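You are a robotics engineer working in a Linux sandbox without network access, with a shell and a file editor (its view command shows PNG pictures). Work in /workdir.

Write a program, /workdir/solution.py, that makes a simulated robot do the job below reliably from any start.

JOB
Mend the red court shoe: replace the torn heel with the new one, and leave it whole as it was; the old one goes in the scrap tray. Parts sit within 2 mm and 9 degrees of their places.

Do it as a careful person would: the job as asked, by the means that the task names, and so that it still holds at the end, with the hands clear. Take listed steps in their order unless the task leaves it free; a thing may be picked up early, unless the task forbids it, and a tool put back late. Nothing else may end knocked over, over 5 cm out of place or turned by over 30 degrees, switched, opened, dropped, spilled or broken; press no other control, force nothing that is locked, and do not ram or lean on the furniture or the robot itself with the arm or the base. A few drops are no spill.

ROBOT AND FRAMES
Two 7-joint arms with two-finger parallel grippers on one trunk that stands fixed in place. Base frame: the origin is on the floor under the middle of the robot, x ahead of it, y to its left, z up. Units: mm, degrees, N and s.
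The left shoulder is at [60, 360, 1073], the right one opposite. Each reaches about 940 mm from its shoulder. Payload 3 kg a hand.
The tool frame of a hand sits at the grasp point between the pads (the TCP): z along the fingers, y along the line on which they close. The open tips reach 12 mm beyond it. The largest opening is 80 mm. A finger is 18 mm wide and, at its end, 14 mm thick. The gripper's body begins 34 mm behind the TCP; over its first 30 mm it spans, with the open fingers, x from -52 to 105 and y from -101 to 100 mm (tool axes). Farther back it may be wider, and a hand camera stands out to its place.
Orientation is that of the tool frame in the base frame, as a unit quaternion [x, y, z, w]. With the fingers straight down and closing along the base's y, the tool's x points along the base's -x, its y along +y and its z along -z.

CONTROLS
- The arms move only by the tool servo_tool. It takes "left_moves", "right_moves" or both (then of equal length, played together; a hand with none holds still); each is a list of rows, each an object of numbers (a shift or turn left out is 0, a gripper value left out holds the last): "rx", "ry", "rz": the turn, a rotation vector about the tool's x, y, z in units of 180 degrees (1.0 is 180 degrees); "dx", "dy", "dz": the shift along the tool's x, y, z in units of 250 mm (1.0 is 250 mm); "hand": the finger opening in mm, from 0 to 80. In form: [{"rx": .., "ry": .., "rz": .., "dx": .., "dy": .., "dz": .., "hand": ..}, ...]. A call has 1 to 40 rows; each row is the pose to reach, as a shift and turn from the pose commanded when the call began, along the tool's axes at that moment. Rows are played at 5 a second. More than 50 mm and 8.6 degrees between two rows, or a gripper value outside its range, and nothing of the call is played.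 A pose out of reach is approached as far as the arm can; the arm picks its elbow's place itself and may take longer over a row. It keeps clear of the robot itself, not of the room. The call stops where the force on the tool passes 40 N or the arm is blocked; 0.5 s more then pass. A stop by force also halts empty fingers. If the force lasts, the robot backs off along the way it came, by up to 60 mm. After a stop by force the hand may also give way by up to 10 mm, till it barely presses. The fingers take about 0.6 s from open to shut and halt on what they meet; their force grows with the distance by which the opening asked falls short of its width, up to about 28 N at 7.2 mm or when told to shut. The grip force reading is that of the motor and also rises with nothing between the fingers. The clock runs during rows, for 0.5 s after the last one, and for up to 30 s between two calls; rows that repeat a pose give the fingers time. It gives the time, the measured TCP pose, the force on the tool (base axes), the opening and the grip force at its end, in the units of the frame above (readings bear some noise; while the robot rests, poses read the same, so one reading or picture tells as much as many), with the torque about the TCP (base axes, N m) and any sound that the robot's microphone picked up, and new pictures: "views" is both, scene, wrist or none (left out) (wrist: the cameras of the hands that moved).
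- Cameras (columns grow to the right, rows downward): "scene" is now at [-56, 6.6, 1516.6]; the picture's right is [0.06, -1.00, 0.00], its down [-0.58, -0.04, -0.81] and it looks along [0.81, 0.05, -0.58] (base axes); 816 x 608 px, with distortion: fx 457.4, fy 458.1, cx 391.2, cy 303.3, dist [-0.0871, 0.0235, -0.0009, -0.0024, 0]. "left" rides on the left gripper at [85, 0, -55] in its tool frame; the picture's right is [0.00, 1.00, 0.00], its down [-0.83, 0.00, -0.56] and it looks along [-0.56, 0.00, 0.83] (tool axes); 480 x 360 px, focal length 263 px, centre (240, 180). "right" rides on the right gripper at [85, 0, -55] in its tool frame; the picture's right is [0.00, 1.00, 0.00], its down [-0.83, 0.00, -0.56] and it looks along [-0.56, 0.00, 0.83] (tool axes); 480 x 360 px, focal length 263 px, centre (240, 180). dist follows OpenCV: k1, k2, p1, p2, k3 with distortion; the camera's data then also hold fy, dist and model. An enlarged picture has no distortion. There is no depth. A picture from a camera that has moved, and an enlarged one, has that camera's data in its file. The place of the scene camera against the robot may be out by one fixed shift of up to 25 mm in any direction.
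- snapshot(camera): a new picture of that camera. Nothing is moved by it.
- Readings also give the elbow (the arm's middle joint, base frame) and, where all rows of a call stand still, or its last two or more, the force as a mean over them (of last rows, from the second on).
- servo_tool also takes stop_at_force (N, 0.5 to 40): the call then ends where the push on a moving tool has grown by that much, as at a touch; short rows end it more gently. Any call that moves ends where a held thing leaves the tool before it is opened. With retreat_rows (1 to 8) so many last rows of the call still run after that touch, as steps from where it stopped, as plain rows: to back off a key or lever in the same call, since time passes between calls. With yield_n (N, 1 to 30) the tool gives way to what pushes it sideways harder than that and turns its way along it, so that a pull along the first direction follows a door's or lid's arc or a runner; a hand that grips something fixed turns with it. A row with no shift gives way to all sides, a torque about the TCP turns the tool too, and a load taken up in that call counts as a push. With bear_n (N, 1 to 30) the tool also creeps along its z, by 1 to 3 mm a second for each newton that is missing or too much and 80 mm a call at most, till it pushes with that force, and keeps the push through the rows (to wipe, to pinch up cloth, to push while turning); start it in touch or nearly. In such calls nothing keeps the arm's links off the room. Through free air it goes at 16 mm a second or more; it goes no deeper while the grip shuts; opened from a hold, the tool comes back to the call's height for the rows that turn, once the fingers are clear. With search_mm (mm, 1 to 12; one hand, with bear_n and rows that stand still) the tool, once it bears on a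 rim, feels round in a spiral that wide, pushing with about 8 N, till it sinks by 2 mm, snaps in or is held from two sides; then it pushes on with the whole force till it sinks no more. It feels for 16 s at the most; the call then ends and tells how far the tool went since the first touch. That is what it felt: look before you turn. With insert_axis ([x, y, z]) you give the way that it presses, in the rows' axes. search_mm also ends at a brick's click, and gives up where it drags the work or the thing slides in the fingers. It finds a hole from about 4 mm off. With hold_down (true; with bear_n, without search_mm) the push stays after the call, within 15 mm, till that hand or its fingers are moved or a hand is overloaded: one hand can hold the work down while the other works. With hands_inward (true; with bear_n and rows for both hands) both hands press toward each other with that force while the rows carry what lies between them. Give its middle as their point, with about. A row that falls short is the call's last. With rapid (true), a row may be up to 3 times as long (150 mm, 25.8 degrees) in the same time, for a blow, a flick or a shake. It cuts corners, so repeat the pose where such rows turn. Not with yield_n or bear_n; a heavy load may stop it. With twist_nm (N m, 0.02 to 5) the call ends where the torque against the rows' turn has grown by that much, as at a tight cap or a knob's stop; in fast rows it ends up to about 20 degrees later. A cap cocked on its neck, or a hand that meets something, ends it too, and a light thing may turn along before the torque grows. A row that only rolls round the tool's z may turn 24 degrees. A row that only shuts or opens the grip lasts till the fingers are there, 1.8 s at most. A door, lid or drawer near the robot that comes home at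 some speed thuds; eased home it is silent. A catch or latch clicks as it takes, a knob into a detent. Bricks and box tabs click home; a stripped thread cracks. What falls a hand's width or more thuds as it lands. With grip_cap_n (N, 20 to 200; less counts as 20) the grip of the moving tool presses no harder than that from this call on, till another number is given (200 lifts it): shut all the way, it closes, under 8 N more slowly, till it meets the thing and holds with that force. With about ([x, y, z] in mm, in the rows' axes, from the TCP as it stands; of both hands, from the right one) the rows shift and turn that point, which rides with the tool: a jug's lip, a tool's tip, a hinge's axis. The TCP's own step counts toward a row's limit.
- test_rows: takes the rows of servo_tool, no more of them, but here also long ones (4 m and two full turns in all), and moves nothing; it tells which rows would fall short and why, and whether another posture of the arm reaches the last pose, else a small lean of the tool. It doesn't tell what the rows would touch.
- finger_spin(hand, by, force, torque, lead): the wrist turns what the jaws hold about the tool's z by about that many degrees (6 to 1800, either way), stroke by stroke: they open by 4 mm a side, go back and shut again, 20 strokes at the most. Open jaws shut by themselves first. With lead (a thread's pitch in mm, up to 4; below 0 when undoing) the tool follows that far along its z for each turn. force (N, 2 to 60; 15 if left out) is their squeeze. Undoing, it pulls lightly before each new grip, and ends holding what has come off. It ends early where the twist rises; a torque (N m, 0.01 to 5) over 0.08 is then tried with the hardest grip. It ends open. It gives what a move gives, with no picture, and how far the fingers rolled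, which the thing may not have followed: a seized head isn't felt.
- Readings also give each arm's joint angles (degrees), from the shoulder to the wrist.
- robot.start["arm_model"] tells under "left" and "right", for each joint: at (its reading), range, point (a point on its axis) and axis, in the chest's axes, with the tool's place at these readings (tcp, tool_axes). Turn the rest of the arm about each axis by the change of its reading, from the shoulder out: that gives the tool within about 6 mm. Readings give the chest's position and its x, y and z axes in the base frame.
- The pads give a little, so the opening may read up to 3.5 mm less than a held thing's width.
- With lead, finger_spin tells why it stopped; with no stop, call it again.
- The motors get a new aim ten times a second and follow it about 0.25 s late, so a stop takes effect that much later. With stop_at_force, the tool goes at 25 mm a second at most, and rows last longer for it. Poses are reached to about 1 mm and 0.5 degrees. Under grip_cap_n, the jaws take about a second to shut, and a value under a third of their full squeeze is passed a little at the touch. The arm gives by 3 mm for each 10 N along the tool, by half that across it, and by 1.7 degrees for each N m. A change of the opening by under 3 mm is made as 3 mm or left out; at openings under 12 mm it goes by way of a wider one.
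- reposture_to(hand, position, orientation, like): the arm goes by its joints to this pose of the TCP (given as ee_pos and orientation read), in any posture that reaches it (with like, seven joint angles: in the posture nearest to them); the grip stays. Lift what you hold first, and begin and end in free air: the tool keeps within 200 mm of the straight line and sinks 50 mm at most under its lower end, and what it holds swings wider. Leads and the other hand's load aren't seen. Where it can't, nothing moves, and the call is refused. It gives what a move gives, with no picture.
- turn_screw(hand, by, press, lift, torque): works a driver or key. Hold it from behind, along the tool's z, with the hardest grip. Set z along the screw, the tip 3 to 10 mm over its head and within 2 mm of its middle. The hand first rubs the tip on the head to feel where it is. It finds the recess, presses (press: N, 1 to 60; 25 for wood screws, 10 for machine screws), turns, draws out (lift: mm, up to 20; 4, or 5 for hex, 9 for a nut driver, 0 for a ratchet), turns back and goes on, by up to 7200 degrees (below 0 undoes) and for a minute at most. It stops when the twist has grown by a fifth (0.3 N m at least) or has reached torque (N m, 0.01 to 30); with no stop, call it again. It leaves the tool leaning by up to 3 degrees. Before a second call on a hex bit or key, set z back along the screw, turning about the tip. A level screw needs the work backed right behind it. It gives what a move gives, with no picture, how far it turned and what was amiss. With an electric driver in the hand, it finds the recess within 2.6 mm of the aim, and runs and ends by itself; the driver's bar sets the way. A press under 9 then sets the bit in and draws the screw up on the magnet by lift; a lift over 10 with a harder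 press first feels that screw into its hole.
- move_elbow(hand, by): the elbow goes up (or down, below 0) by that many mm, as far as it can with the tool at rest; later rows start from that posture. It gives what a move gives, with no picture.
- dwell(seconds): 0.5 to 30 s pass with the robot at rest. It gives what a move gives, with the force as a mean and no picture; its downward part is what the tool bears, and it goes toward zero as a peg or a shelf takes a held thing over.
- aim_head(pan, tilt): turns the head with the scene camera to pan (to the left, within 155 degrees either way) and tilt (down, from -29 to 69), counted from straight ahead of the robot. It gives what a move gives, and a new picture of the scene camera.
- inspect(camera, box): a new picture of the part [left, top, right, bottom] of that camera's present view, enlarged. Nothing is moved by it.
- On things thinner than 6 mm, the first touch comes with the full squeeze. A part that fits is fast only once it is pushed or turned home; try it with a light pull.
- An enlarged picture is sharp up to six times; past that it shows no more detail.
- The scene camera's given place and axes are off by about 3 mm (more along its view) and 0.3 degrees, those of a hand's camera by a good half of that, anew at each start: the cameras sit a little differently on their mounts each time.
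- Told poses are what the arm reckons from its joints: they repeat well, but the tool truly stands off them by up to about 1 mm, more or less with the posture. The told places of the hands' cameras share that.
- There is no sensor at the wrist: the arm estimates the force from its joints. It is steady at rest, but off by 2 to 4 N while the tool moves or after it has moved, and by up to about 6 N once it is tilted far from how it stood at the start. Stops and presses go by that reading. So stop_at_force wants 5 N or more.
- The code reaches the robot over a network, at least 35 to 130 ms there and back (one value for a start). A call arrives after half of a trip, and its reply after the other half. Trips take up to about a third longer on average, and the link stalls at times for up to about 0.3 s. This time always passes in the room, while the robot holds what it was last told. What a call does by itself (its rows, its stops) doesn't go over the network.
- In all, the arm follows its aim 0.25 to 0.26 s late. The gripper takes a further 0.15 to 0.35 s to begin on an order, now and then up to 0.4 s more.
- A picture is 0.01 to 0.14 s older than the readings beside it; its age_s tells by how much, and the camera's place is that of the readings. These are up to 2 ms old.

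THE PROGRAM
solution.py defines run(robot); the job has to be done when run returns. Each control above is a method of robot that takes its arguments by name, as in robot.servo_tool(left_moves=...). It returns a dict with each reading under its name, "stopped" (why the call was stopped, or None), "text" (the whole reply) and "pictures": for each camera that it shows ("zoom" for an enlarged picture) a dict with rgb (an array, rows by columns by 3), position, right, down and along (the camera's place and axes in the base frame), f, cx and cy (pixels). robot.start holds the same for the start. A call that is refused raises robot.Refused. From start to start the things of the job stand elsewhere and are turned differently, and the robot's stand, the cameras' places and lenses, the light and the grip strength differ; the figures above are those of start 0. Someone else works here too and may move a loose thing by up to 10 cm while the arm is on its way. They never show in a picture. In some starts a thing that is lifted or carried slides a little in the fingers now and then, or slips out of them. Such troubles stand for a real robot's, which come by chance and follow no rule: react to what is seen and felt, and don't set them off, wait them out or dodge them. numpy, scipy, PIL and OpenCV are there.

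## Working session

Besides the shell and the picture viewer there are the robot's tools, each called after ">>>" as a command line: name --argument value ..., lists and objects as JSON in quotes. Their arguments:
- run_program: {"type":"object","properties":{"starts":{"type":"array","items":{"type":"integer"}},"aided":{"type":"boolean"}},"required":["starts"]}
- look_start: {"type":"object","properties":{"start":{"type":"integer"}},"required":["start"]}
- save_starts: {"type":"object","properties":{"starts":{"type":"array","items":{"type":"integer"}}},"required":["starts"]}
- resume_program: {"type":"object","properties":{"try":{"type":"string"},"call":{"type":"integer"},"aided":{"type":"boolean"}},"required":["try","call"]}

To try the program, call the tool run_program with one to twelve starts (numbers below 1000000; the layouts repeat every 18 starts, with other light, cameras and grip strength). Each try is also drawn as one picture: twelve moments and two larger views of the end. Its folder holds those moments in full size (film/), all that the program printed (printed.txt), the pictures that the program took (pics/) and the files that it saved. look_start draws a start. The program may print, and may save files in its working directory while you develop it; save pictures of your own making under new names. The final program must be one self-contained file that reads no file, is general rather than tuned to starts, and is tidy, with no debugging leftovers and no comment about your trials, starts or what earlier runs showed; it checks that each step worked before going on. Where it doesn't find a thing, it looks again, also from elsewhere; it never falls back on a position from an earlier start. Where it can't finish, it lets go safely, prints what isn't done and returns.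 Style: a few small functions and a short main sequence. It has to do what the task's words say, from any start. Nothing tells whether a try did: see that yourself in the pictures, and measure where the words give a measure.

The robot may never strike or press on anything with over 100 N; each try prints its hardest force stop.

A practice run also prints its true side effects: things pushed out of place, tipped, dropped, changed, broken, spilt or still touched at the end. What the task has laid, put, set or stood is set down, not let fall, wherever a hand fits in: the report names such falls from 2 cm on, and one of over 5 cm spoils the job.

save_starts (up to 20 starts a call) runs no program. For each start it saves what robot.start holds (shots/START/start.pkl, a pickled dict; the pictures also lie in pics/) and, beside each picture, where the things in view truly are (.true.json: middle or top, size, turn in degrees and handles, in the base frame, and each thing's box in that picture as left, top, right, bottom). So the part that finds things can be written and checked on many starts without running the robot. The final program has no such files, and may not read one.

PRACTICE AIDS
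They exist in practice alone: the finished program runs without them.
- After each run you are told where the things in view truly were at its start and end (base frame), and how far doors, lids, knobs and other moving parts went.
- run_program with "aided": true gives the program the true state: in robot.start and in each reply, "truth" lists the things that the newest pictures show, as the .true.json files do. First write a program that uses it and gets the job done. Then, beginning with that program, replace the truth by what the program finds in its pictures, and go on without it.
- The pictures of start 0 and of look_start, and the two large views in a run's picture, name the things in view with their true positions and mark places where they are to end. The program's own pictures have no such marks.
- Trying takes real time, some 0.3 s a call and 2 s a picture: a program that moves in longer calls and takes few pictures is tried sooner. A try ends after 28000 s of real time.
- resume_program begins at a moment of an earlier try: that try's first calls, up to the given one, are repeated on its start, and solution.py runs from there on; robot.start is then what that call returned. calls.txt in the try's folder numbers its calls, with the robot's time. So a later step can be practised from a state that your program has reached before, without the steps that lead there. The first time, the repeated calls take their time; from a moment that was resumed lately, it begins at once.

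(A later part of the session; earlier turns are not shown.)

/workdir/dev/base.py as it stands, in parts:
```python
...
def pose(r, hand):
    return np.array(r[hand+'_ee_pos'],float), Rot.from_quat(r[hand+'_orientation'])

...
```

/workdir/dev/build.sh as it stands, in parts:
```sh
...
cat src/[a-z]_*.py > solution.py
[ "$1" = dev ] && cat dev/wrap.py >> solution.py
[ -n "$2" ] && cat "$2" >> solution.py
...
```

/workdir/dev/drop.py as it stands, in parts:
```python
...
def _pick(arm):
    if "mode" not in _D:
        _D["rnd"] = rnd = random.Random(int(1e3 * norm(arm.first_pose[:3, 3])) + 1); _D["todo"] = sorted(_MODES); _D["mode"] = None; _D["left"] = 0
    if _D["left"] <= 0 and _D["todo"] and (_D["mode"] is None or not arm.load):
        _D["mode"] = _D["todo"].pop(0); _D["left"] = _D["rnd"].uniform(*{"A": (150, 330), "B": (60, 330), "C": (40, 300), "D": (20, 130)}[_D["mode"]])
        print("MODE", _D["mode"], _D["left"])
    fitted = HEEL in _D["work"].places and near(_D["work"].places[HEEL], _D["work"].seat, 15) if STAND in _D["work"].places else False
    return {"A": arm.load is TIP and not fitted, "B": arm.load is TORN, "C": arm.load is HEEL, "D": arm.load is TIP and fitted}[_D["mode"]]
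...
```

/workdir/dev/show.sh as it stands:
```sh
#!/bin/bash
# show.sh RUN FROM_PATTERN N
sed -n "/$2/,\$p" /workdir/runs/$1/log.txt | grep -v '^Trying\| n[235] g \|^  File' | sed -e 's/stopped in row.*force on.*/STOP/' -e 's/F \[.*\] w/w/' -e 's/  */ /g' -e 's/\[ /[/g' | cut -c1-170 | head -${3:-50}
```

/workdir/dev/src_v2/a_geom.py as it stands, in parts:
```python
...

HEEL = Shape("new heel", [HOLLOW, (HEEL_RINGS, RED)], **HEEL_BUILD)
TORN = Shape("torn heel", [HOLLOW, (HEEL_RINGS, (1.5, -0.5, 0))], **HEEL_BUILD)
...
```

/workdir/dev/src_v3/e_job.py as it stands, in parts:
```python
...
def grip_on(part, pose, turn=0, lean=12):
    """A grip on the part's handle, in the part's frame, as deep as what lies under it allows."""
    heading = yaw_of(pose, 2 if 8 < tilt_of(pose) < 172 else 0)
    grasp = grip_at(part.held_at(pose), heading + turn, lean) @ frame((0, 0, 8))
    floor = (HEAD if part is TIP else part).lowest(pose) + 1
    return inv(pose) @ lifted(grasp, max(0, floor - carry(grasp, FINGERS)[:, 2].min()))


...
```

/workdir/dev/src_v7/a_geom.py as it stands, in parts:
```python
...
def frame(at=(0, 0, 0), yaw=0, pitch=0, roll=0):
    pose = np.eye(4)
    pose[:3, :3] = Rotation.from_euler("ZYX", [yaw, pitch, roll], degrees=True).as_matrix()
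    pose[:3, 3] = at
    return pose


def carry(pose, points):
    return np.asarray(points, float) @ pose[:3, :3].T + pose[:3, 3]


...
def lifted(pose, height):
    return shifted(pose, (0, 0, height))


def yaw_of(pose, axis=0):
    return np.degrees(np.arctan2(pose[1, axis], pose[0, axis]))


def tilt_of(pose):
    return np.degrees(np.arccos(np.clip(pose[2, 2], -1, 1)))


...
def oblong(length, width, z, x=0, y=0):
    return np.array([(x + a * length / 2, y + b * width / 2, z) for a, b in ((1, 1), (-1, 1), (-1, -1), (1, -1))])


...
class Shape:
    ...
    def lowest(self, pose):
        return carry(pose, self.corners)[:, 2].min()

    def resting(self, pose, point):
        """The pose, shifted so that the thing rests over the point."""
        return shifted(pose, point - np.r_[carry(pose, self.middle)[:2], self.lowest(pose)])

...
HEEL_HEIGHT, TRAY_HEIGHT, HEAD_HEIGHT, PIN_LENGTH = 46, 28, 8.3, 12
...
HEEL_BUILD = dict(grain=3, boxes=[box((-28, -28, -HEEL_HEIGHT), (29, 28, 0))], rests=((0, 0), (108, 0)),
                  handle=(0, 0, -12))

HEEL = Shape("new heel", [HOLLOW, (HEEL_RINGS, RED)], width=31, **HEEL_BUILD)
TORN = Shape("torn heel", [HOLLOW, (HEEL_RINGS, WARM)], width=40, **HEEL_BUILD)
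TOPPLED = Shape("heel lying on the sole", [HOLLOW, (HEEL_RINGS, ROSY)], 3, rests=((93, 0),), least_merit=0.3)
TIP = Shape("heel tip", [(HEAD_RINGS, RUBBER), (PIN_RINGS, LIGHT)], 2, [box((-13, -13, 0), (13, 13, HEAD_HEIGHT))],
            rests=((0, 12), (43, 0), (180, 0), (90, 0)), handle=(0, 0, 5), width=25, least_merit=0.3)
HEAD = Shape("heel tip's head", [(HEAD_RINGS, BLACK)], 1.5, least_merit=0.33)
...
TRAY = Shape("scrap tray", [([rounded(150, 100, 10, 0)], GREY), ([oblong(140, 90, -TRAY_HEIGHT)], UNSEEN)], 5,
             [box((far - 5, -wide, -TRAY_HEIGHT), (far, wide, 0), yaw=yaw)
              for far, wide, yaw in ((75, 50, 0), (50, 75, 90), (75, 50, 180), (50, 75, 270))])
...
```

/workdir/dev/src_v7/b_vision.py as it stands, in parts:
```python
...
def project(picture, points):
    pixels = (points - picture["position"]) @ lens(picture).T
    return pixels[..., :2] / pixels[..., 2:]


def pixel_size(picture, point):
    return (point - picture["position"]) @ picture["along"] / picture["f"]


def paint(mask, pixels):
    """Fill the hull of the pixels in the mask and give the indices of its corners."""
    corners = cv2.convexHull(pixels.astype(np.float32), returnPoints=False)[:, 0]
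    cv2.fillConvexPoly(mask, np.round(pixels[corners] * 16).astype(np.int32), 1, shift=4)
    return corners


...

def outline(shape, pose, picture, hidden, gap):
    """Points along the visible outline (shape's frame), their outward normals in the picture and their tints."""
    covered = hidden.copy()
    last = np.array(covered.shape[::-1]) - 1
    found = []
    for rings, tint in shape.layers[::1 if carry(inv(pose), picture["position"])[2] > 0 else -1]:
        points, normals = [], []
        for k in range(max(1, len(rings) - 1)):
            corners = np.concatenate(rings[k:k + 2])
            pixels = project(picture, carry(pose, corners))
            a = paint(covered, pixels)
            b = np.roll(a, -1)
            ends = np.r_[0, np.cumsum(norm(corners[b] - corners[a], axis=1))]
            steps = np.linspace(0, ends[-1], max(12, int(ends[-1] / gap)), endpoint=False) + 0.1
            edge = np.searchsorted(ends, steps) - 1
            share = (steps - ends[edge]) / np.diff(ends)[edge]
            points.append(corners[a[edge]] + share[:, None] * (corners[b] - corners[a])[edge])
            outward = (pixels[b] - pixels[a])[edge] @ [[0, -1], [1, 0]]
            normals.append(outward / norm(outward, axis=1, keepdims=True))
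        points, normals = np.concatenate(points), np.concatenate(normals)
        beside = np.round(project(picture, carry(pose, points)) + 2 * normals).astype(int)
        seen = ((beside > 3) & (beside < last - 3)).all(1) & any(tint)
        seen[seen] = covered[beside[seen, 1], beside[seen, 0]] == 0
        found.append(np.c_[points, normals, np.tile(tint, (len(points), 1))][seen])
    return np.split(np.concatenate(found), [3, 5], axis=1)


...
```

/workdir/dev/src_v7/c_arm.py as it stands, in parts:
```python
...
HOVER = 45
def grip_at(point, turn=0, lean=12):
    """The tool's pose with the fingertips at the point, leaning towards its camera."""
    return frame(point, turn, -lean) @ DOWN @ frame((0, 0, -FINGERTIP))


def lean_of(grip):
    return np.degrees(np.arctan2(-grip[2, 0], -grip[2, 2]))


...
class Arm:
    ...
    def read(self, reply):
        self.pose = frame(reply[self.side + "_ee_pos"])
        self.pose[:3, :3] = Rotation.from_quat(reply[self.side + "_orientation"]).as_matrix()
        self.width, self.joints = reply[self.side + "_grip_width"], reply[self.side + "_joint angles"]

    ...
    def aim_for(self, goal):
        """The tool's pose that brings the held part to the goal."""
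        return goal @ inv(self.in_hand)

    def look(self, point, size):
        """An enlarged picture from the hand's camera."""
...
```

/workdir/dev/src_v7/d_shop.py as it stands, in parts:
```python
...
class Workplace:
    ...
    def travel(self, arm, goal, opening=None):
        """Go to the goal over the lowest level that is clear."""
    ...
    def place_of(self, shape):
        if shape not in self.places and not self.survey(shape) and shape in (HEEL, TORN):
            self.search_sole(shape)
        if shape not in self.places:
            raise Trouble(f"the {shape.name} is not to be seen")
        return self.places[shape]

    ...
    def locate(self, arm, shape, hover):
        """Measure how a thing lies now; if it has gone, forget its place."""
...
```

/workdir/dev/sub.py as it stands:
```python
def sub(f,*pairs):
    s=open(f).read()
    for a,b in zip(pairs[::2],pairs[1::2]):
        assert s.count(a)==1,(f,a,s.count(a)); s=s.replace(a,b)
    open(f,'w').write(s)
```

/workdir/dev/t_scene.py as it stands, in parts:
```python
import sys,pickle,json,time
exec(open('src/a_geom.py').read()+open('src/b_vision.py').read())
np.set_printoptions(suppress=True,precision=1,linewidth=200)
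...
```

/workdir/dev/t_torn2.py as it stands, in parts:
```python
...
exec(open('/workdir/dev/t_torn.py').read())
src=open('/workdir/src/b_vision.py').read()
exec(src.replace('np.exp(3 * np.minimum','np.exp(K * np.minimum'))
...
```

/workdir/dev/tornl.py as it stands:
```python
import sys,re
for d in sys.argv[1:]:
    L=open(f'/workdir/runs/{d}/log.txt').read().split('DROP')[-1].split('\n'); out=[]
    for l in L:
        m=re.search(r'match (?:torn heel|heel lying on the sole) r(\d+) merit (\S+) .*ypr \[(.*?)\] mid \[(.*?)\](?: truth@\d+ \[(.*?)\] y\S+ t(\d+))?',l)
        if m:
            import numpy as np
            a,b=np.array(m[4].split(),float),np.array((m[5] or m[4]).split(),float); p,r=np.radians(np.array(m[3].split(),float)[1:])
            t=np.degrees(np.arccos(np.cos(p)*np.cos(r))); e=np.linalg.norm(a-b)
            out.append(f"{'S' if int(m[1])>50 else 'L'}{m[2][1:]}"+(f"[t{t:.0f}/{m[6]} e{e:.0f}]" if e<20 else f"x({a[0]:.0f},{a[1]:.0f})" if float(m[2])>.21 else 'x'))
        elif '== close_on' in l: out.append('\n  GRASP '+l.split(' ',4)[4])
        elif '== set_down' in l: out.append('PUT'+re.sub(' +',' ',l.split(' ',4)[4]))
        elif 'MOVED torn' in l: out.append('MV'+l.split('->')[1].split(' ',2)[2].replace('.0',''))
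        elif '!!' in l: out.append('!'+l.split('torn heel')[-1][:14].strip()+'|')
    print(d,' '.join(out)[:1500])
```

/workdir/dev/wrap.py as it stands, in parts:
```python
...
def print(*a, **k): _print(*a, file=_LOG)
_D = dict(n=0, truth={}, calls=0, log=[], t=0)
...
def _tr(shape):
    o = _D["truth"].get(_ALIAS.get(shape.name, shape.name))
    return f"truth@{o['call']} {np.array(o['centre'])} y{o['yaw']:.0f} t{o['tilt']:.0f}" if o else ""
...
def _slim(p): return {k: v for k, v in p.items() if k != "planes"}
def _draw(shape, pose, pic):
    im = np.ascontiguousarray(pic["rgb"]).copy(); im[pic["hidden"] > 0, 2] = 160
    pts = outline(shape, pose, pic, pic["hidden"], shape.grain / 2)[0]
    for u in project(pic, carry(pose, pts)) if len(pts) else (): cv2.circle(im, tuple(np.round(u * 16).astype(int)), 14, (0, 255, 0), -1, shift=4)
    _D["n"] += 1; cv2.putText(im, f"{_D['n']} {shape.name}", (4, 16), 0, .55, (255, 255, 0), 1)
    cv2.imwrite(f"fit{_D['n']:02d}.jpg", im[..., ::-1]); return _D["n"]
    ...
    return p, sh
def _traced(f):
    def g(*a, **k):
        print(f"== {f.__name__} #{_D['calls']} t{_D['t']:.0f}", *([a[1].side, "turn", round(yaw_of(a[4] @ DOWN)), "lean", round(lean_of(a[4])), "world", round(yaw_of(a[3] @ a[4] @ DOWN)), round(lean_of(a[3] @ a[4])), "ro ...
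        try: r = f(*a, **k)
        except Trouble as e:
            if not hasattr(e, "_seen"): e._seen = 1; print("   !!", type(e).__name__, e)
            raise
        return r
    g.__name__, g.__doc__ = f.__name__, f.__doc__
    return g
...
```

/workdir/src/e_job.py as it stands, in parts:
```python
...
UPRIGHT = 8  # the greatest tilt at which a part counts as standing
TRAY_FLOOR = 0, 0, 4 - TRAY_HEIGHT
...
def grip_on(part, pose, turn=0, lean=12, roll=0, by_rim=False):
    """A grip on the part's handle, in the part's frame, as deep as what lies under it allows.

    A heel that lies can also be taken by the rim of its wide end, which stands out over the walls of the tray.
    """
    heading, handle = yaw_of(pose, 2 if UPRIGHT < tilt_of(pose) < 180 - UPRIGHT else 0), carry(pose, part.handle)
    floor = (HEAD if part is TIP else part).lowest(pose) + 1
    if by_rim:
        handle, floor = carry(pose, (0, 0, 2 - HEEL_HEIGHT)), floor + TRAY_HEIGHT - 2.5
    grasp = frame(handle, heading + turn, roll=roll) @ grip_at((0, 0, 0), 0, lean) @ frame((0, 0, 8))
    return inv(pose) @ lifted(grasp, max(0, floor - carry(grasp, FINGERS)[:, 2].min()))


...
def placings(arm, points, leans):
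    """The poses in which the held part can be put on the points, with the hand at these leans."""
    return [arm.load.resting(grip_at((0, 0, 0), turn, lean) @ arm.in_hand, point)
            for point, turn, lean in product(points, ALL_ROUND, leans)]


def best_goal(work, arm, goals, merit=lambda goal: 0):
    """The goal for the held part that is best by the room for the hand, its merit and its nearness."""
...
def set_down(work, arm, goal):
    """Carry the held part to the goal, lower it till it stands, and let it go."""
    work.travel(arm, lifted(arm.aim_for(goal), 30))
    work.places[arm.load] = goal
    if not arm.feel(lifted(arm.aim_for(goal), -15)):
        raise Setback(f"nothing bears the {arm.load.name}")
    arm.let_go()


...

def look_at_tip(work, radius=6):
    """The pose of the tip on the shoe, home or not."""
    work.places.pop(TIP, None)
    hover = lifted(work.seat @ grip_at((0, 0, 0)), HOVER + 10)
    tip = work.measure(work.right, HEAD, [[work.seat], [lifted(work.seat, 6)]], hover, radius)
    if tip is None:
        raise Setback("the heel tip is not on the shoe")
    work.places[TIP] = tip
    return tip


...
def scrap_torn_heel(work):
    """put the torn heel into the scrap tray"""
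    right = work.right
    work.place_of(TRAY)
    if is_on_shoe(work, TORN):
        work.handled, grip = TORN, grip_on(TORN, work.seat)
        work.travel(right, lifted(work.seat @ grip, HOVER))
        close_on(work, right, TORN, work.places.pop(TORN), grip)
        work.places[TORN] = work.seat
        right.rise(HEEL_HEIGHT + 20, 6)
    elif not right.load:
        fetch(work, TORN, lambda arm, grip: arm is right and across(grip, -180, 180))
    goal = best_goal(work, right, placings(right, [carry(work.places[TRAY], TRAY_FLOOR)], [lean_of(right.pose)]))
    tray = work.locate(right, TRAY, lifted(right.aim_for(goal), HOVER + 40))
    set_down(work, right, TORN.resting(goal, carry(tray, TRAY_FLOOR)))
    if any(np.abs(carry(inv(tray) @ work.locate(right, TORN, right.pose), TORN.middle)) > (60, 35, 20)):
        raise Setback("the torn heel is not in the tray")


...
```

```bash
cd /workdir; grep -h "MOVED" runs/0*/log.txt | sed 's/ @.*//' | sort | uniq -c; grep -H "MOVED scrap\|MOVED drilled" runs/0*/log.txt | cut -c1-150 | sed 's/runs\///; s/\/log.txt//' | awk -F: '!s[$1]++' | head -20; dev/show.sh 069_start103 '== scrap' 14
```

```text
     29    MOVED new heel
     34    MOVED scrap tray
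     76    MOVED small heel tip
     51    MOVED torn heel
034_start0:   MOVED scrap tray @76 [701.0, -228.0, 864.0] y-93.0 -> @77 [713.0, -233.0, 864.0] y-91.0 t0
037_start10:   MOVED scrap tray @67 [723.0, -190.0, 864.0] y-94.0 -> @68 [714.0, -181.0, 864.0] y-91.0 t0
037_start7:   MOVED scrap tray @73 [675.0, -185.0, 864.0] y-97.0 -> @74 [677.0, -146.0, 864.0] y-103.0 t0
050_start27:   MOVED scrap tray @59 [637.0, -131.0, 864.0] y-91.0 -> @60 [626.0, -165.0, 864.0] y-87.0 t0
050_start29:   MOVED scrap tray @61 [723.0, -192.0, 864.0] y-96.0 -> @62 [725.0, -178.0, 864.0] y-92.0 t0
051_start29:   MOVED scrap tray @13 [723.0, -192.0, 864.0] y-96.0 -> @14 [713.0, -171.0, 864.0] y-82.0 t0
052_start27:   MOVED scrap tray @9 [637.0, -131.0, 864.0] y-91.0 -> @10 [630.0, -156.0, 864.0] y-87.0 t0
053_start27:   MOVED scrap tray @30 [637.0, -131.0, 864.0] y-91.0 -> @31 [660.0, -145.0, 864.0] y-98.0 t0
054_start29:   MOVED scrap tray @13 [723.0, -192.0, 864.0] y-96.0 -> @14 [724.0, -174.0, 864.0] y-93.0 t0
055_start29:   MOVED scrap tray @13 [723.0, -192.0, 864.0] y-96.0 -> @14 [716.0, -163.0, 864.0] y-84.0 t0
056_start27:   MOVED scrap tray @42 [637.0, -131.0, 864.0] y-91.0 -> @43 [643.0, -146.0, 864.0] y-97.0 t0
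078_start0:   MOVED scrap tray @63 [700.0, -228.0, 864.0] y-93.0 -> @64 [701.0, -211.0, 864.0] y-92.0 t0
078_start11:   MOVED scrap tray @67 [721.0, -195.0, 864.0] y-95.0 -> @68 [710.0, -214.0, 864.0] y-101.0 t0
078_start14:   MOVED scrap tray @59 [670.0, -181.0, 864.0] y-87.0 -> @60 [655.0, -185.0, 864.0] y-93.0 t0
== scrap_torn_heel #34 t66
== close_on #35 t70 right turn 0 lean 12 world 90 12 room 9
 #37 t76 r n19 g6 [710.5 -77.2 1000.2] w 80.0 
 #42 t86 HELD torn heel [1.9 -0.4 15.4 1. 0.8] hand z 978
 match scrap tray r30 merit 0.54 0s [673.5 -189.4 876.5] ypr [3.4 0. -0. ] mid [673.5 -189.4 862.5] truth@43 [675. -190. 864.] y-87 t0 [14, 15]
== set_down #43 t86 [673.4 -190.1 898.7] ypr [90.3 0. -0.3]
 #45 t91 r n24 g6 [673.4 -190.7 893.6] w 32.2 STOP
 match torn heel r30 merit 0.64 1s [672.9 -189.6 899.6] ypr [90. 0. -0.] mid [672.9 -188.9 876.6] truth@51 [674. -190. 877.] y90 t0 [16, 17]
== fit_new_heel #51 t98
 match new heel r30 merit 0.76 1s [627.3 202.6 896.1] ypr [149.6 -0. -0. ] mid [626.7 203. 873.1] truth@55 [627. 203. 873.] y150 t0 [18, 19]
== close_on #55 t107 right turn -180 lean 12 world -30 12 room 15
 #57 t114 r n19 g6 [626.3 203.2 888.1] w 61.6 
 #59 t118 HELD new heel [2.3 0.4 15.2 0. -179.2] hand z 953
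== set_down #59 t118 [586.7 204. 896.4] ypr [150.4 -0. -0. ]
```

```bash
cd /workdir; cp dev/src_v7/* src/; python3 - <<'EOF'
exec(open('dev/sub.py').read())
sub('src/a_geom.py','''                  handle=(0, 0, -12))''','''                  handle=(0, 0, -12), width=31)''',
'''RED)], width=31, **HEEL_BUILD)''','''RED)], **HEEL_BUILD)''','''WARM)], width=40, **HEEL_BUILD)''','''WARM)], **HEEL_BUILD)''')
sub('src/b_vision.py','''def outline(shape,''','''def red_area(picture, pose, corners):
    """How many square mm look red within the corners."""
    within = np.zeros_like(picture["hidden"])
    paint(within, project(picture, carry(pose, corners)))
    red, green, _ = picture["planes"][:, within > 0]
    return np.sum(red / (green + 5) > 1.6 * np.median(red / (green + 5))) * pixel_size(picture, pose[:3, 3]) ** 2


def outline(shape,''')
sub('src/e_job.py','''    """A grip on the part's handle, in the part's frame, as deep as what lies under it allows.

    A torn heel that lies is taken by its wide end, which stands out over the rim of the tray.
    """
    heading, handle = yaw_of(pose, 2 if UPRIGHT < tilt_of(pose) < 180 - UPRIGHT else 0), carry(pose, part.handle)
    floor = (HEAD if part is TIP else part).lowest(pose) + 1
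    if part is TORN and tilt_of(pose) > 45:
        handle, floor = carry(pose, (0, 0, 2 - HEEL_HEIGHT)), floor + TRAY_HEIGHT - 2.5
    grasp = frame(handle, heading + turn,''','''    """A grip on the part's handle, in the part's frame, as deep as what lies under it allows."""
    heading = yaw_of(pose, 2 if UPRIGHT < tilt_of(pose) < 180 - UPRIGHT else 0)
    floor = (HEAD if part is TIP else part).lowest(pose) + 1
    grasp = frame(carry(pose, part.handle), heading + turn,''',
'''    work.travel(arm, lifted(arm.aim_for(goal), 30))
    work.places[arm.load] = goal
''','''    work.places[arm.load] = goal
    work.travel(arm, lifted(arm.aim_for(goal), 30))
''',
'''def look_at_tip(work''','''def is_scrapped(work):
    """Measure where the tray stands, and tell whether the red of the torn heel shows in it."""
    tray = work.locate(work.right, TRAY, lifted(grip_at(work.place_of(TRAY)[:3, 3], yaw_of(work.seat)), 2 * HOVER))
    if red_area(work.right.look(tray[:3, 3], TRAY.size), tray, oblong(125, 75, -10)) < 250:
        return False
    work.places[TORN] = TORN.resting(tray, carry(tray, TRAY_FLOOR))
    return True


def look_at_tip(work''',
'''    work.place_of(TRAY)
    if is_on_shoe''','''    if not right.load and is_scrapped(work):
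        return
    if is_on_shoe''',
'''    goal = best_goal(work, right, placings(right, [carry(work.places[TRAY], TRAY_FLOOR)], [lean_of(right.pose)]))
    tray = work.locate(right, TRAY, lifted(right.aim_for(goal), HOVER + 40))
    set_down(work, right, TORN.resting(goal, carry(tray, TRAY_FLOOR)))
    if any(np.abs(carry(inv(tray) @ work.locate(right, TORN, right.pose), TORN.middle)) > (60, 35, 20)):
''','''    goals = placings(right, [carry(work.places[TRAY], TRAY_FLOOR)], [lean_of(right.pose)])
    set_down(work, right, best_goal(work, right, goals))
    if not is_scrapped(work):
''')
sub('dev/wrap.py','''def _traced(f):''','''_red_area = red_area
def red_area(picture, pose, corners):
    a = _red_area(picture, pose, corners); _D["log"].append(("red", "TRAY", [_slim(picture)], pose, a, dict(_D["truth"])))
    print(f" red {a:.0f}", _tr(TORN), _draw(TRAY, pose, picture)); return a
def _traced(f):''')
sub('dev/tornl.py','''        elif '== close_on' in l''','''        elif l.startswith(' red'): out.append('R'+l.split()[1])
        elif 'MOVED scrap' in l: out.append('TRAYMOVED')
        elif '== close_on' in l''')
EOF
sed -i 's/"B": (60, 330)/"B": (70, 230)/' dev/drop.py; dev/mk.sh B scrap_torn_heel
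```

```text
1135 solution.py
```

>>> run_program --starts '[0,2,4,7,11,12,14,17]' --aided true

```text
start 0: the program ran to its end; ended at 103 s after 54 calls; force stops 0; side effects: re worn was dropped, not set down; picture: runs/085_start0/film.png
truly, at the start (base frame, mm): new heel middle [657.0, 96.0, 873.0], turned -39.0 degrees; small heel tip middle [761.0, -126.0, 1006.0], turned 90.0 degrees; torn heel middle [761.0, -126.0, 984.0], turned 90.0 degrees; scrap tray top [700.0, -228.0, 854.0], turned -93.0 degrees; red court shoe middle [762.0, -35.0, 945.0], turned 90.0 degrees; scrap tray middle [700.0, -228.0, 864.0], turned -93.0 degrees
truly, at the end (base frame, mm): new heel middle [657.0, 96.0, 873.0], turned -39.0 degrees; small heel tip middle [661.0, -54.0, 872.0], turned 15.0 degrees; torn heel middle [699.0, -227.0, 877.0], turned 91.0 degrees; scrap tray top [700.0, -228.0, 854.0], turned -93.0 degrees; scrap tray middle [700.0, -228.0, 864.0], turned -93.0 degrees; red court shoe middle [762.0, -35.0, 945.0], turned 90.0 degrees; drilled block middle [661.0, -54.0, 862.0], turned -57.0 degrees; leaflet middle [940.0, -48.0, 983.0], turned -91.0 degrees; top stock chest drawer middle [755.0, 50.0, 723.0], slid to 0.0 (shut 0.0, open 343.0)
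truly, parts that move: top stock chest drawer slides from 0 (shut) to 343 (open) mm: 0 at the start, 0 to 0 on the way, 0 at the end; second stock chest drawer slides from 0 (shut) to 343 (open) mm: 0 at the start, 0 to 0 on the way, 0 at the end

start 2: the program ran to its end; ended at 100 s after 54 calls; force stops 0; side effects: re worn was dropped, not set down; picture: runs/085_start2/film.png
truly, at the start (base frame, mm): new heel middle [614.0, 83.0, 873.0], turned 123.0 degrees; small heel tip middle [711.0, -76.0, 1006.0], turned 90.0 degrees; torn heel middle [711.0, -76.0, 984.0], turned 90.0 degrees; scrap tray top [665.0, -190.0, 854.0], turned -91.0 degrees; red court shoe middle [712.0, 15.0, 945.0], turned 90.0 degrees; scrap tray middle [665.0, -190.0, 864.0], turned -91.0 degrees; drilled block middle [620.0, -58.0, 862.0], turned -76.0 degrees; leaflet middle [880.0, 48.0, 983.0], turned -88.0 degrees
truly, at the end (base frame, mm): new heel middle [614.0, 83.0, 873.0], turned 123.0 degrees; small heel tip middle [619.0, -59.0, 872.0], turned 15.0 degrees; torn heel middle [684.0, -183.0, 873.0], turned -109.0 degrees; scrap tray top [665.0, -193.0, 854.0], turned -90.0 degrees; scrap tray middle [665.0, -193.0, 864.0], turned -90.0 degrees; drilled block middle [619.0, -58.0, 862.0], turned -76.0 degrees; red court shoe middle [712.0, 15.0, 945.0], turned 90.0 degrees; leaflet middle [880.0, 48.0, 983.0], turned -88.0 degrees; top stock chest drawer middle [705.0, 100.0, 723.0], slid to 0.0 (shut 0.0, open 343.0)
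truly, parts that move: top stock chest drawer slides from 0 (shut) to 343 (open) mm: 0 at the start, 0 to 0 on the way, 0 at the end; second stock chest drawer slides from 0 (shut) to 343 (open) mm: 0 at the start, 0 to 0 on the way, 0 at the end

start 4: the program ran to its end; ended at 103 s after 54 calls; force stops 0; side effects: re worn was dropped, not set down; picture: runs/085_start4/film.png
truly, at the start (base frame, mm): new heel middle [676.0, 137.0, 873.0], turned -27.0 degrees; small heel tip middle [711.0, -176.0, 1006.0], turned 90.0 degrees; torn heel middle [711.0, -176.0, 984.0], turned 90.0 degrees; scrap tray top [702.0, -279.0, 854.0], turned -86.0 degrees; scrap tray middle [702.0, -279.0, 864.0], turned -86.0 degrees; red court shoe middle [712.0, -85.0, 945.0], turned 90.0 degrees; drilled block middle [606.0, -144.0, 862.0], turned -67.0 degrees
truly, at the end (base frame, mm): new heel middle [676.0, 137.0, 873.0], turned -27.0 degrees; small heel tip middle [607.0, -144.0, 872.0], turned 15.0 degrees; torn heel middle [704.0, -280.0, 877.0], turned 90.0 degrees; scrap tray top [702.0, -279.0, 854.0], turned -86.0 degrees; scrap tray middle [702.0, -279.0, 864.0], turned -86.0 degrees; red court shoe middle [712.0, -85.0, 945.0], turned 90.0 degrees; drilled block middle [607.0, -144.0, 862.0], turned -67.0 degrees; leaflet middle [899.0, -102.0, 983.0], turned -90.0 degrees; top stock chest drawer middle [705.0, 0.0, 723.0], slid to 0.0 (shut 0.0, open 343.0)
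truly, parts that move: top stock chest drawer slides from 0 (shut) to 343 (open) mm: 0 at the start, 0 to 0 on the way, 0 at the end; second stock chest drawer slides from 0 (shut) to 343 (open) mm: 0 at the start, 0 to 0 on the way, 0 at the end

start 7: the program ran to its end; ended at 104 s after 54 calls; force stops 0; side effects: re worn was dropped, not set down; picture: runs/085_start7/film.png
truly, at the start (base frame, mm): new heel middle [639.0, 225.0, 873.0], turned 131.0 degrees; small heel tip middle [711.0, -77.0, 1006.0], turned 90.0 degrees; torn heel middle [711.0, -76.0, 984.0], turned 90.0 degrees; scrap tray top [674.0, -186.0, 854.0], turned -97.0 degrees; scrap tray middle [674.0, -186.0, 864.0], turned -97.0 degrees; red court shoe middle [712.0, 15.0, 945.0], turned 90.0 degrees
truly, at the end (base frame, mm): new heel middle [639.0, 225.0, 873.0], turned 131.0 degrees; small heel tip middle [607.0, 45.0, 872.0], turned 16.0 degrees; torn heel middle [674.0, -186.0, 877.0], turned 91.0 degrees; scrap tray top [674.0, -186.0, 854.0], turned -97.0 degrees; scrap tray middle [674.0, -186.0, 864.0], turned -97.0 degrees; red court shoe middle [712.0, 15.0, 945.0], turned 90.0 degrees; leaflet middle [878.0, -21.0, 983.0], turned -90.0 degrees; drilled block middle [607.0, 46.0, 862.0], turned -67.0 degrees; top stock chest drawer middle [705.0, 100.0, 723.0], slid to 0.0 (shut 0.0, open 343.0)
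truly, parts that move: top stock chest drawer slides from 0 (shut) to 343 (open) mm: 0 at the start, 0 to 0 on the way, 0 at the end; second stock chest drawer slides from 0 (shut) to 343 (open) mm: 0 at the start, 0 to 0 on the way, 0 at the end

start 11: the program ran to its end; ended at 101 s after 54 calls; force stops 0; side effects: re worn was dropped, not set down; picture: runs/085_start11/film.png
truly, at the start (base frame, mm): new heel middle [719.0, 189.0, 873.0], turned 87.0 degrees; small heel tip middle [761.0, -77.0, 1006.0], turned 90.0 degrees; torn heel middle [761.0, -76.0, 984.0], turned 90.0 degrees; scrap tray top [722.0, -192.0, 854.0], turned -96.0 degrees; red court shoe middle [762.0, 15.0, 945.0], turned 90.0 degrees; scrap tray middle [722.0, -192.0, 864.0], turned -96.0 degrees; drilled block middle [667.0, 3.0, 862.0], turned -89.0 degrees
truly, at the end (base frame, mm): new heel middle [719.0, 189.0, 873.0], turned 87.0 degrees; small heel tip middle [667.0, 3.0, 872.0], turned 15.0 degrees; torn heel middle [677.0, -205.0, 888.0], turned 84.0 degrees; scrap tray top [722.0, -192.0, 854.0], turned -96.0 degrees; scrap tray middle [722.0, -192.0, 864.0], turned -96.0 degrees; red court shoe middle [762.0, 14.0, 945.0], turned 90.0 degrees; drilled block middle [667.0, 3.0, 862.0], turned -88.0 degrees; leaflet middle [940.0, 31.0, 983.0], turned -90.0 degrees; top stock chest drawer middle [755.0, 100.0, 723.0], slid to 0.0 (shut 0.0, open 343.0)
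truly, parts that move: top stock chest drawer slides from 0 (shut) to 343 (open) mm: 0 at the start, 0 to 0 on the way, 0 at the end; second stock chest drawer slides from 0 (shut) to 343 (open) mm: 0 at the start, 0 to 0 on the way, 0 at the end

start 12: the program ran to its end; ended at 373 s after 189 calls; force stops 0; side effects: re worn was dropped, not set down; picture: runs/085_start12/film.png
truly, at the start (base frame, mm): new heel middle [710.0, 162.0, 873.0], turned 54.0 degrees; small heel tip middle [761.0, -127.0, 1006.0], turned 90.0 degrees; torn heel middle [761.0, -126.0, 984.0], turned 90.0 degrees; scrap tray top [736.0, -233.0, 854.0], turned -94.0 degrees; red court shoe middle [762.0, -35.0, 945.0], turned 90.0 degrees; drilled block middle [649.0, -98.0, 862.0], turned -83.0 degrees; leaflet middle [931.0, -50.0, 983.0], turned -89.0 degrees; scrap tray middle [736.0, -233.0, 864.0], turned -94.0 degrees
truly, at the end (base frame, mm): new heel middle [710.0, 162.0, 873.0], turned 54.0 degrees; small heel tip middle [648.0, -98.0, 872.0], turned 30.0 degrees; torn heel middle [735.0, -233.0, 877.0], turned 44.0 degrees; scrap tray top [736.0, -233.0, 854.0], turned -94.0 degrees; scrap tray middle [736.0, -233.0, 864.0], turned -94.0 degrees; red court shoe middle [762.0, -35.0, 945.0], turned 90.0 degrees; drilled block middle [649.0, -98.0, 862.0], turned -83.0 degrees; leaflet middle [931.0, -50.0, 983.0], turned -89.0 degrees; top stock chest drawer middle [755.0, 50.0, 723.0], slid to 0.0 (shut 0.0, open 343.0)
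truly, parts that move: top stock chest drawer slides from 0 (shut) to 343 (open) mm: 0 at the start, 0 to 0 on the way, 0 at the end; second stock chest drawer slides from 0 (shut) to 343 (open) mm: 0 at the start, 0 to 0 on the way, 0 at the end

start 14: the program ran to its end; ended at 550 s after 282 calls; force stops 0; side effects: re worn on the floor; re worn was dropped, not set down; picture: runs/085_start14/film.png
truly, at the start (base frame, mm): new heel middle [678.0, 219.0, 873.0], turned -96.0 degrees; small heel tip middle [711.0, -76.0, 1006.0], turned 90.0 degrees; torn heel middle [711.0, -76.0, 984.0], turned 90.0 degrees; scrap tray top [670.0, -181.0, 854.0], turned -87.0 degrees; scrap tray middle [670.0, -181.0, 864.0], turned -87.0 degrees; red court shoe middle [712.0, 15.0, 945.0], turned 90.0 degrees
truly, at the end (base frame, mm): new heel middle [678.0, 219.0, 873.0], turned -96.0 degrees; small heel tip middle [611.0, -2.0, 872.0], turned 15.0 degrees; torn heel middle [291.0, -747.0, 23.0], turned -93.0 degrees; scrap tray top [671.0, -181.0, 854.0], turned -87.0 degrees; scrap tray middle [671.0, -181.0, 864.0], turned -87.0 degrees; drilled block middle [611.0, -3.0, 862.0], turned -79.0 degrees; red court shoe middle [712.0, 15.0, 945.0], turned 90.0 degrees; leaflet middle [870.0, -9.0, 983.0], turned -91.0 degrees
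truly, parts that move: top stock chest drawer slides from 0 (shut) to 343 (open) mm: 0 at the start, 0 to 0 on the way, 0 at the end; second stock chest drawer slides from 0 (shut) to 343 (open) mm: 0 at the start, 0 to 0 on the way, 0 at the end

start 17: the program ran to its end; ended at 102 s after 54 calls; force stops 0; side effects: re worn was dropped, not set down; picture: runs/085_start17/film.png
truly, at the start (base frame, mm): new heel middle [767.0, 153.0, 873.0], turned -15.0 degrees; small heel tip middle [761.0, -127.0, 1006.0], turned 90.0 degrees; torn heel middle [761.0, -126.0, 984.0], turned 90.0 degrees; scrap tray top [710.0, -236.0, 854.0], turned -84.0 degrees; red court shoe middle [762.0, -35.0, 945.0], turned 90.0 degrees; scrap tray middle [710.0, -236.0, 864.0], turned -84.0 degrees
truly, at the end (base frame, mm): new heel middle [767.0, 153.0, 873.0], turned -15.0 degrees; small heel tip middle [656.0, -108.0, 872.0], turned 30.0 degrees; torn heel middle [663.0, -268.0, 877.0], turned -166.0 degrees; scrap tray top [710.0, -237.0, 854.0], turned -84.0 degrees; scrap tray middle [710.0, -237.0, 864.0], turned -84.0 degrees; drilled block middle [657.0, -108.0, 862.0], turned -78.0 degrees; red court shoe middle [762.0, -36.0, 945.0], turned 90.0 degrees; leaflet middle [930.0, -67.0, 983.0], turned -92.0 degrees; top stock chest drawer middle [755.0, 50.0, 723.0], slid to 0.0 (shut 0.0, open 343.0)
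truly, parts that move: top stock chest drawer slides from 0 (shut) to 343 (open) mm: 0 at the start, 0 to 0 on the way, 0 at the end; second stock chest drawer slides from 0 (shut) to 343 (open) mm: 0 at the start, 0 to 0 on the way, 0 at the end
```

```bash
cd /workdir; python3 dev/tornl.py 085_start{0,2,4,7,11,12,14,17} | cut -c1-500;  grep -H "DROP at" runs/085_start*/log.txt | cut -c1-70; grep -h -m1 "^ red" runs/085_start*/log.txt | cut -c1-9 | tr '\n' ' '
```

```text
085_start0 !slipped out o| R1056
085_start2 !slipped out o| R436
085_start4 !slipped out o| R1156
085_start7 !slipped out o| R1113
085_start11 !slipped out o| R1290
085_start12 !slipped out o| R91 L.12x !is not found| R101 S.28x(788,-202) S.24x(790,-199) S.09x S.08x S.23x(753,-199) S.21x S.08x S.11x L.05[t99/None e0] L.21[t20/2 e8] !lies otherwis| R97 L.42[t2/2 e1] !lies otherwis| R93 L.63[t2/2 e0] 
  GRASP right turn -152 lean -31 world -87 -30 room 4 PUT[639.7 54. 906.3] ypr [16.8 7. 21.9] !is hard to ge| R0 L.29[t0/0 e1] !lies otherwis| R0 L.44[t0/0 e1] 
  GRASP right turn 0 lean 12 world 28 12 room 13 !slipped out o| R0 L.42[t0/0 e1] !lies otherwis| R0 L.44[t0/0 e1] 
  GRASP right turn 0 lean 12 world 8 12 room 29 PUT[ 735.2 -234.5 899.1] ypr [44.9 0. 0. ] R1137
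085_start14 !slipped out o| R0 L.08x !is not found| R0 S.12x S.17x S.12x S.10x S.14x S.15x S.12x S.10x L.04[t117/None e0] L.11x !is not found| R0 S.15x S.13x S.12x S.08x S.15x S.12x S.12x S.10x L.04[t117/None e0] L.04x !is not found| R0 S.16x S.17x S.11x S.12x S.14x S.13x S.11x S.10x L.04[t116/None e0] L.12x !is not found| R0 S.18x S.14x S.17x S.11x S.13x S.13x S.09x S.10x L.04[t117/None e0] L.07x !is not found| R0 S.15x S.13x S.14x S.12x S.12x S.14x S.05x S.08x L.04[t107/None e0] L.10x !is not 
085_start17 !slipped out o| R1209
runs/085_start0/log.txt:   DROP at [ 698.8 -229.6 1051.3] ypr [ 90.2 -
runs/085_start11/log.txt:   DROP at [ 745.5 -124.2 1052.7] ypr [ 90.2 
runs/085_start12/log.txt:   DROP at [ 747.  -189.3 1034.9] ypr [ 64.7 
runs/085_start14/log.txt:   DROP at [ 679.4 -154.8 1047.3] ypr [ 89.7 
runs/085_start17/log.txt:   DROP at [ 750.  -149.4 1061. ] ypr [ 89.9 
runs/085_start2/log.txt:   DROP at [ 692.9 -123.5 1055.6] ypr [ 90.1 -
runs/085_start4/log.txt:   DROP at [ 702.1 -281.7 1011.3] ypr [ 90.  -
runs/085_start7/log.txt:   DROP at [ 674.6 -187.1 1018.5] ypr [ 89.9 -
 red 0 tr  red 0 tr  red 0 tr  red 0 tr  red 0 tr  red 0 tr  red 0 tr  red 0 tr 
```

```bash
cd /workdir; python3 - <<'EOF'
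exec(open('dev/sub.py').read())
sub('src/b_vision.py','''    red, green, _ = picture["planes"][:, within > 0]
    return np.sum(red / (green + 5) > 1.6 * np.median(red / (green + 5))) * pixel_size(picture, pose[:3, 3]) ** 2
''','''    red, green, _ = picture["planes"][:, within > 0]
    redness = red / (green + 5)
    return np.sum(redness > 1.6 * np.median(redness)) * pixel_size(picture, pose[:3, 3]) ** 2
''')
EOF
dev/build.sh; awk 'length>120' solution.py; sed -n '/^def scrap_torn_heel/,/^def fit_new/p' solution.py; grep -h "match scrap tray r30" runs/085_start*/log.txt | awk '{print $6}' | sort -n | head -5 | tr '\n' ' '
```

```text
1004 solution.py
def scrap_torn_heel(work):
    """put the torn heel into the scrap tray"""
    right = work.right
    if not right.load and is_scrapped(work):
        return
    if is_on_shoe(work, TORN):
        work.handled, grip = TORN, grip_on(TORN, work.seat)
        work.travel(right, lifted(work.seat @ grip, HOVER))
        close_on(work, right, TORN, work.places.pop(TORN), grip)
        work.places[TORN] = work.seat
        right.rise(HEEL_HEIGHT + 20, 6)
    elif not right.load:
        fetch(work, TORN, lambda arm, grip: arm is right and across(grip, -180, 180))
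    goals = placings(right, [carry(work.places[TRAY], TRAY_FLOOR)], [lean_of(right.pose)])
    set_down(work, right, best_goal(work, right, goals))
    if not is_scrapped(work):
        raise Setback("the torn heel is not in the tray")


def fit_new_heel(work):
0.34 0.39 0.39 0.40 0.41 
```

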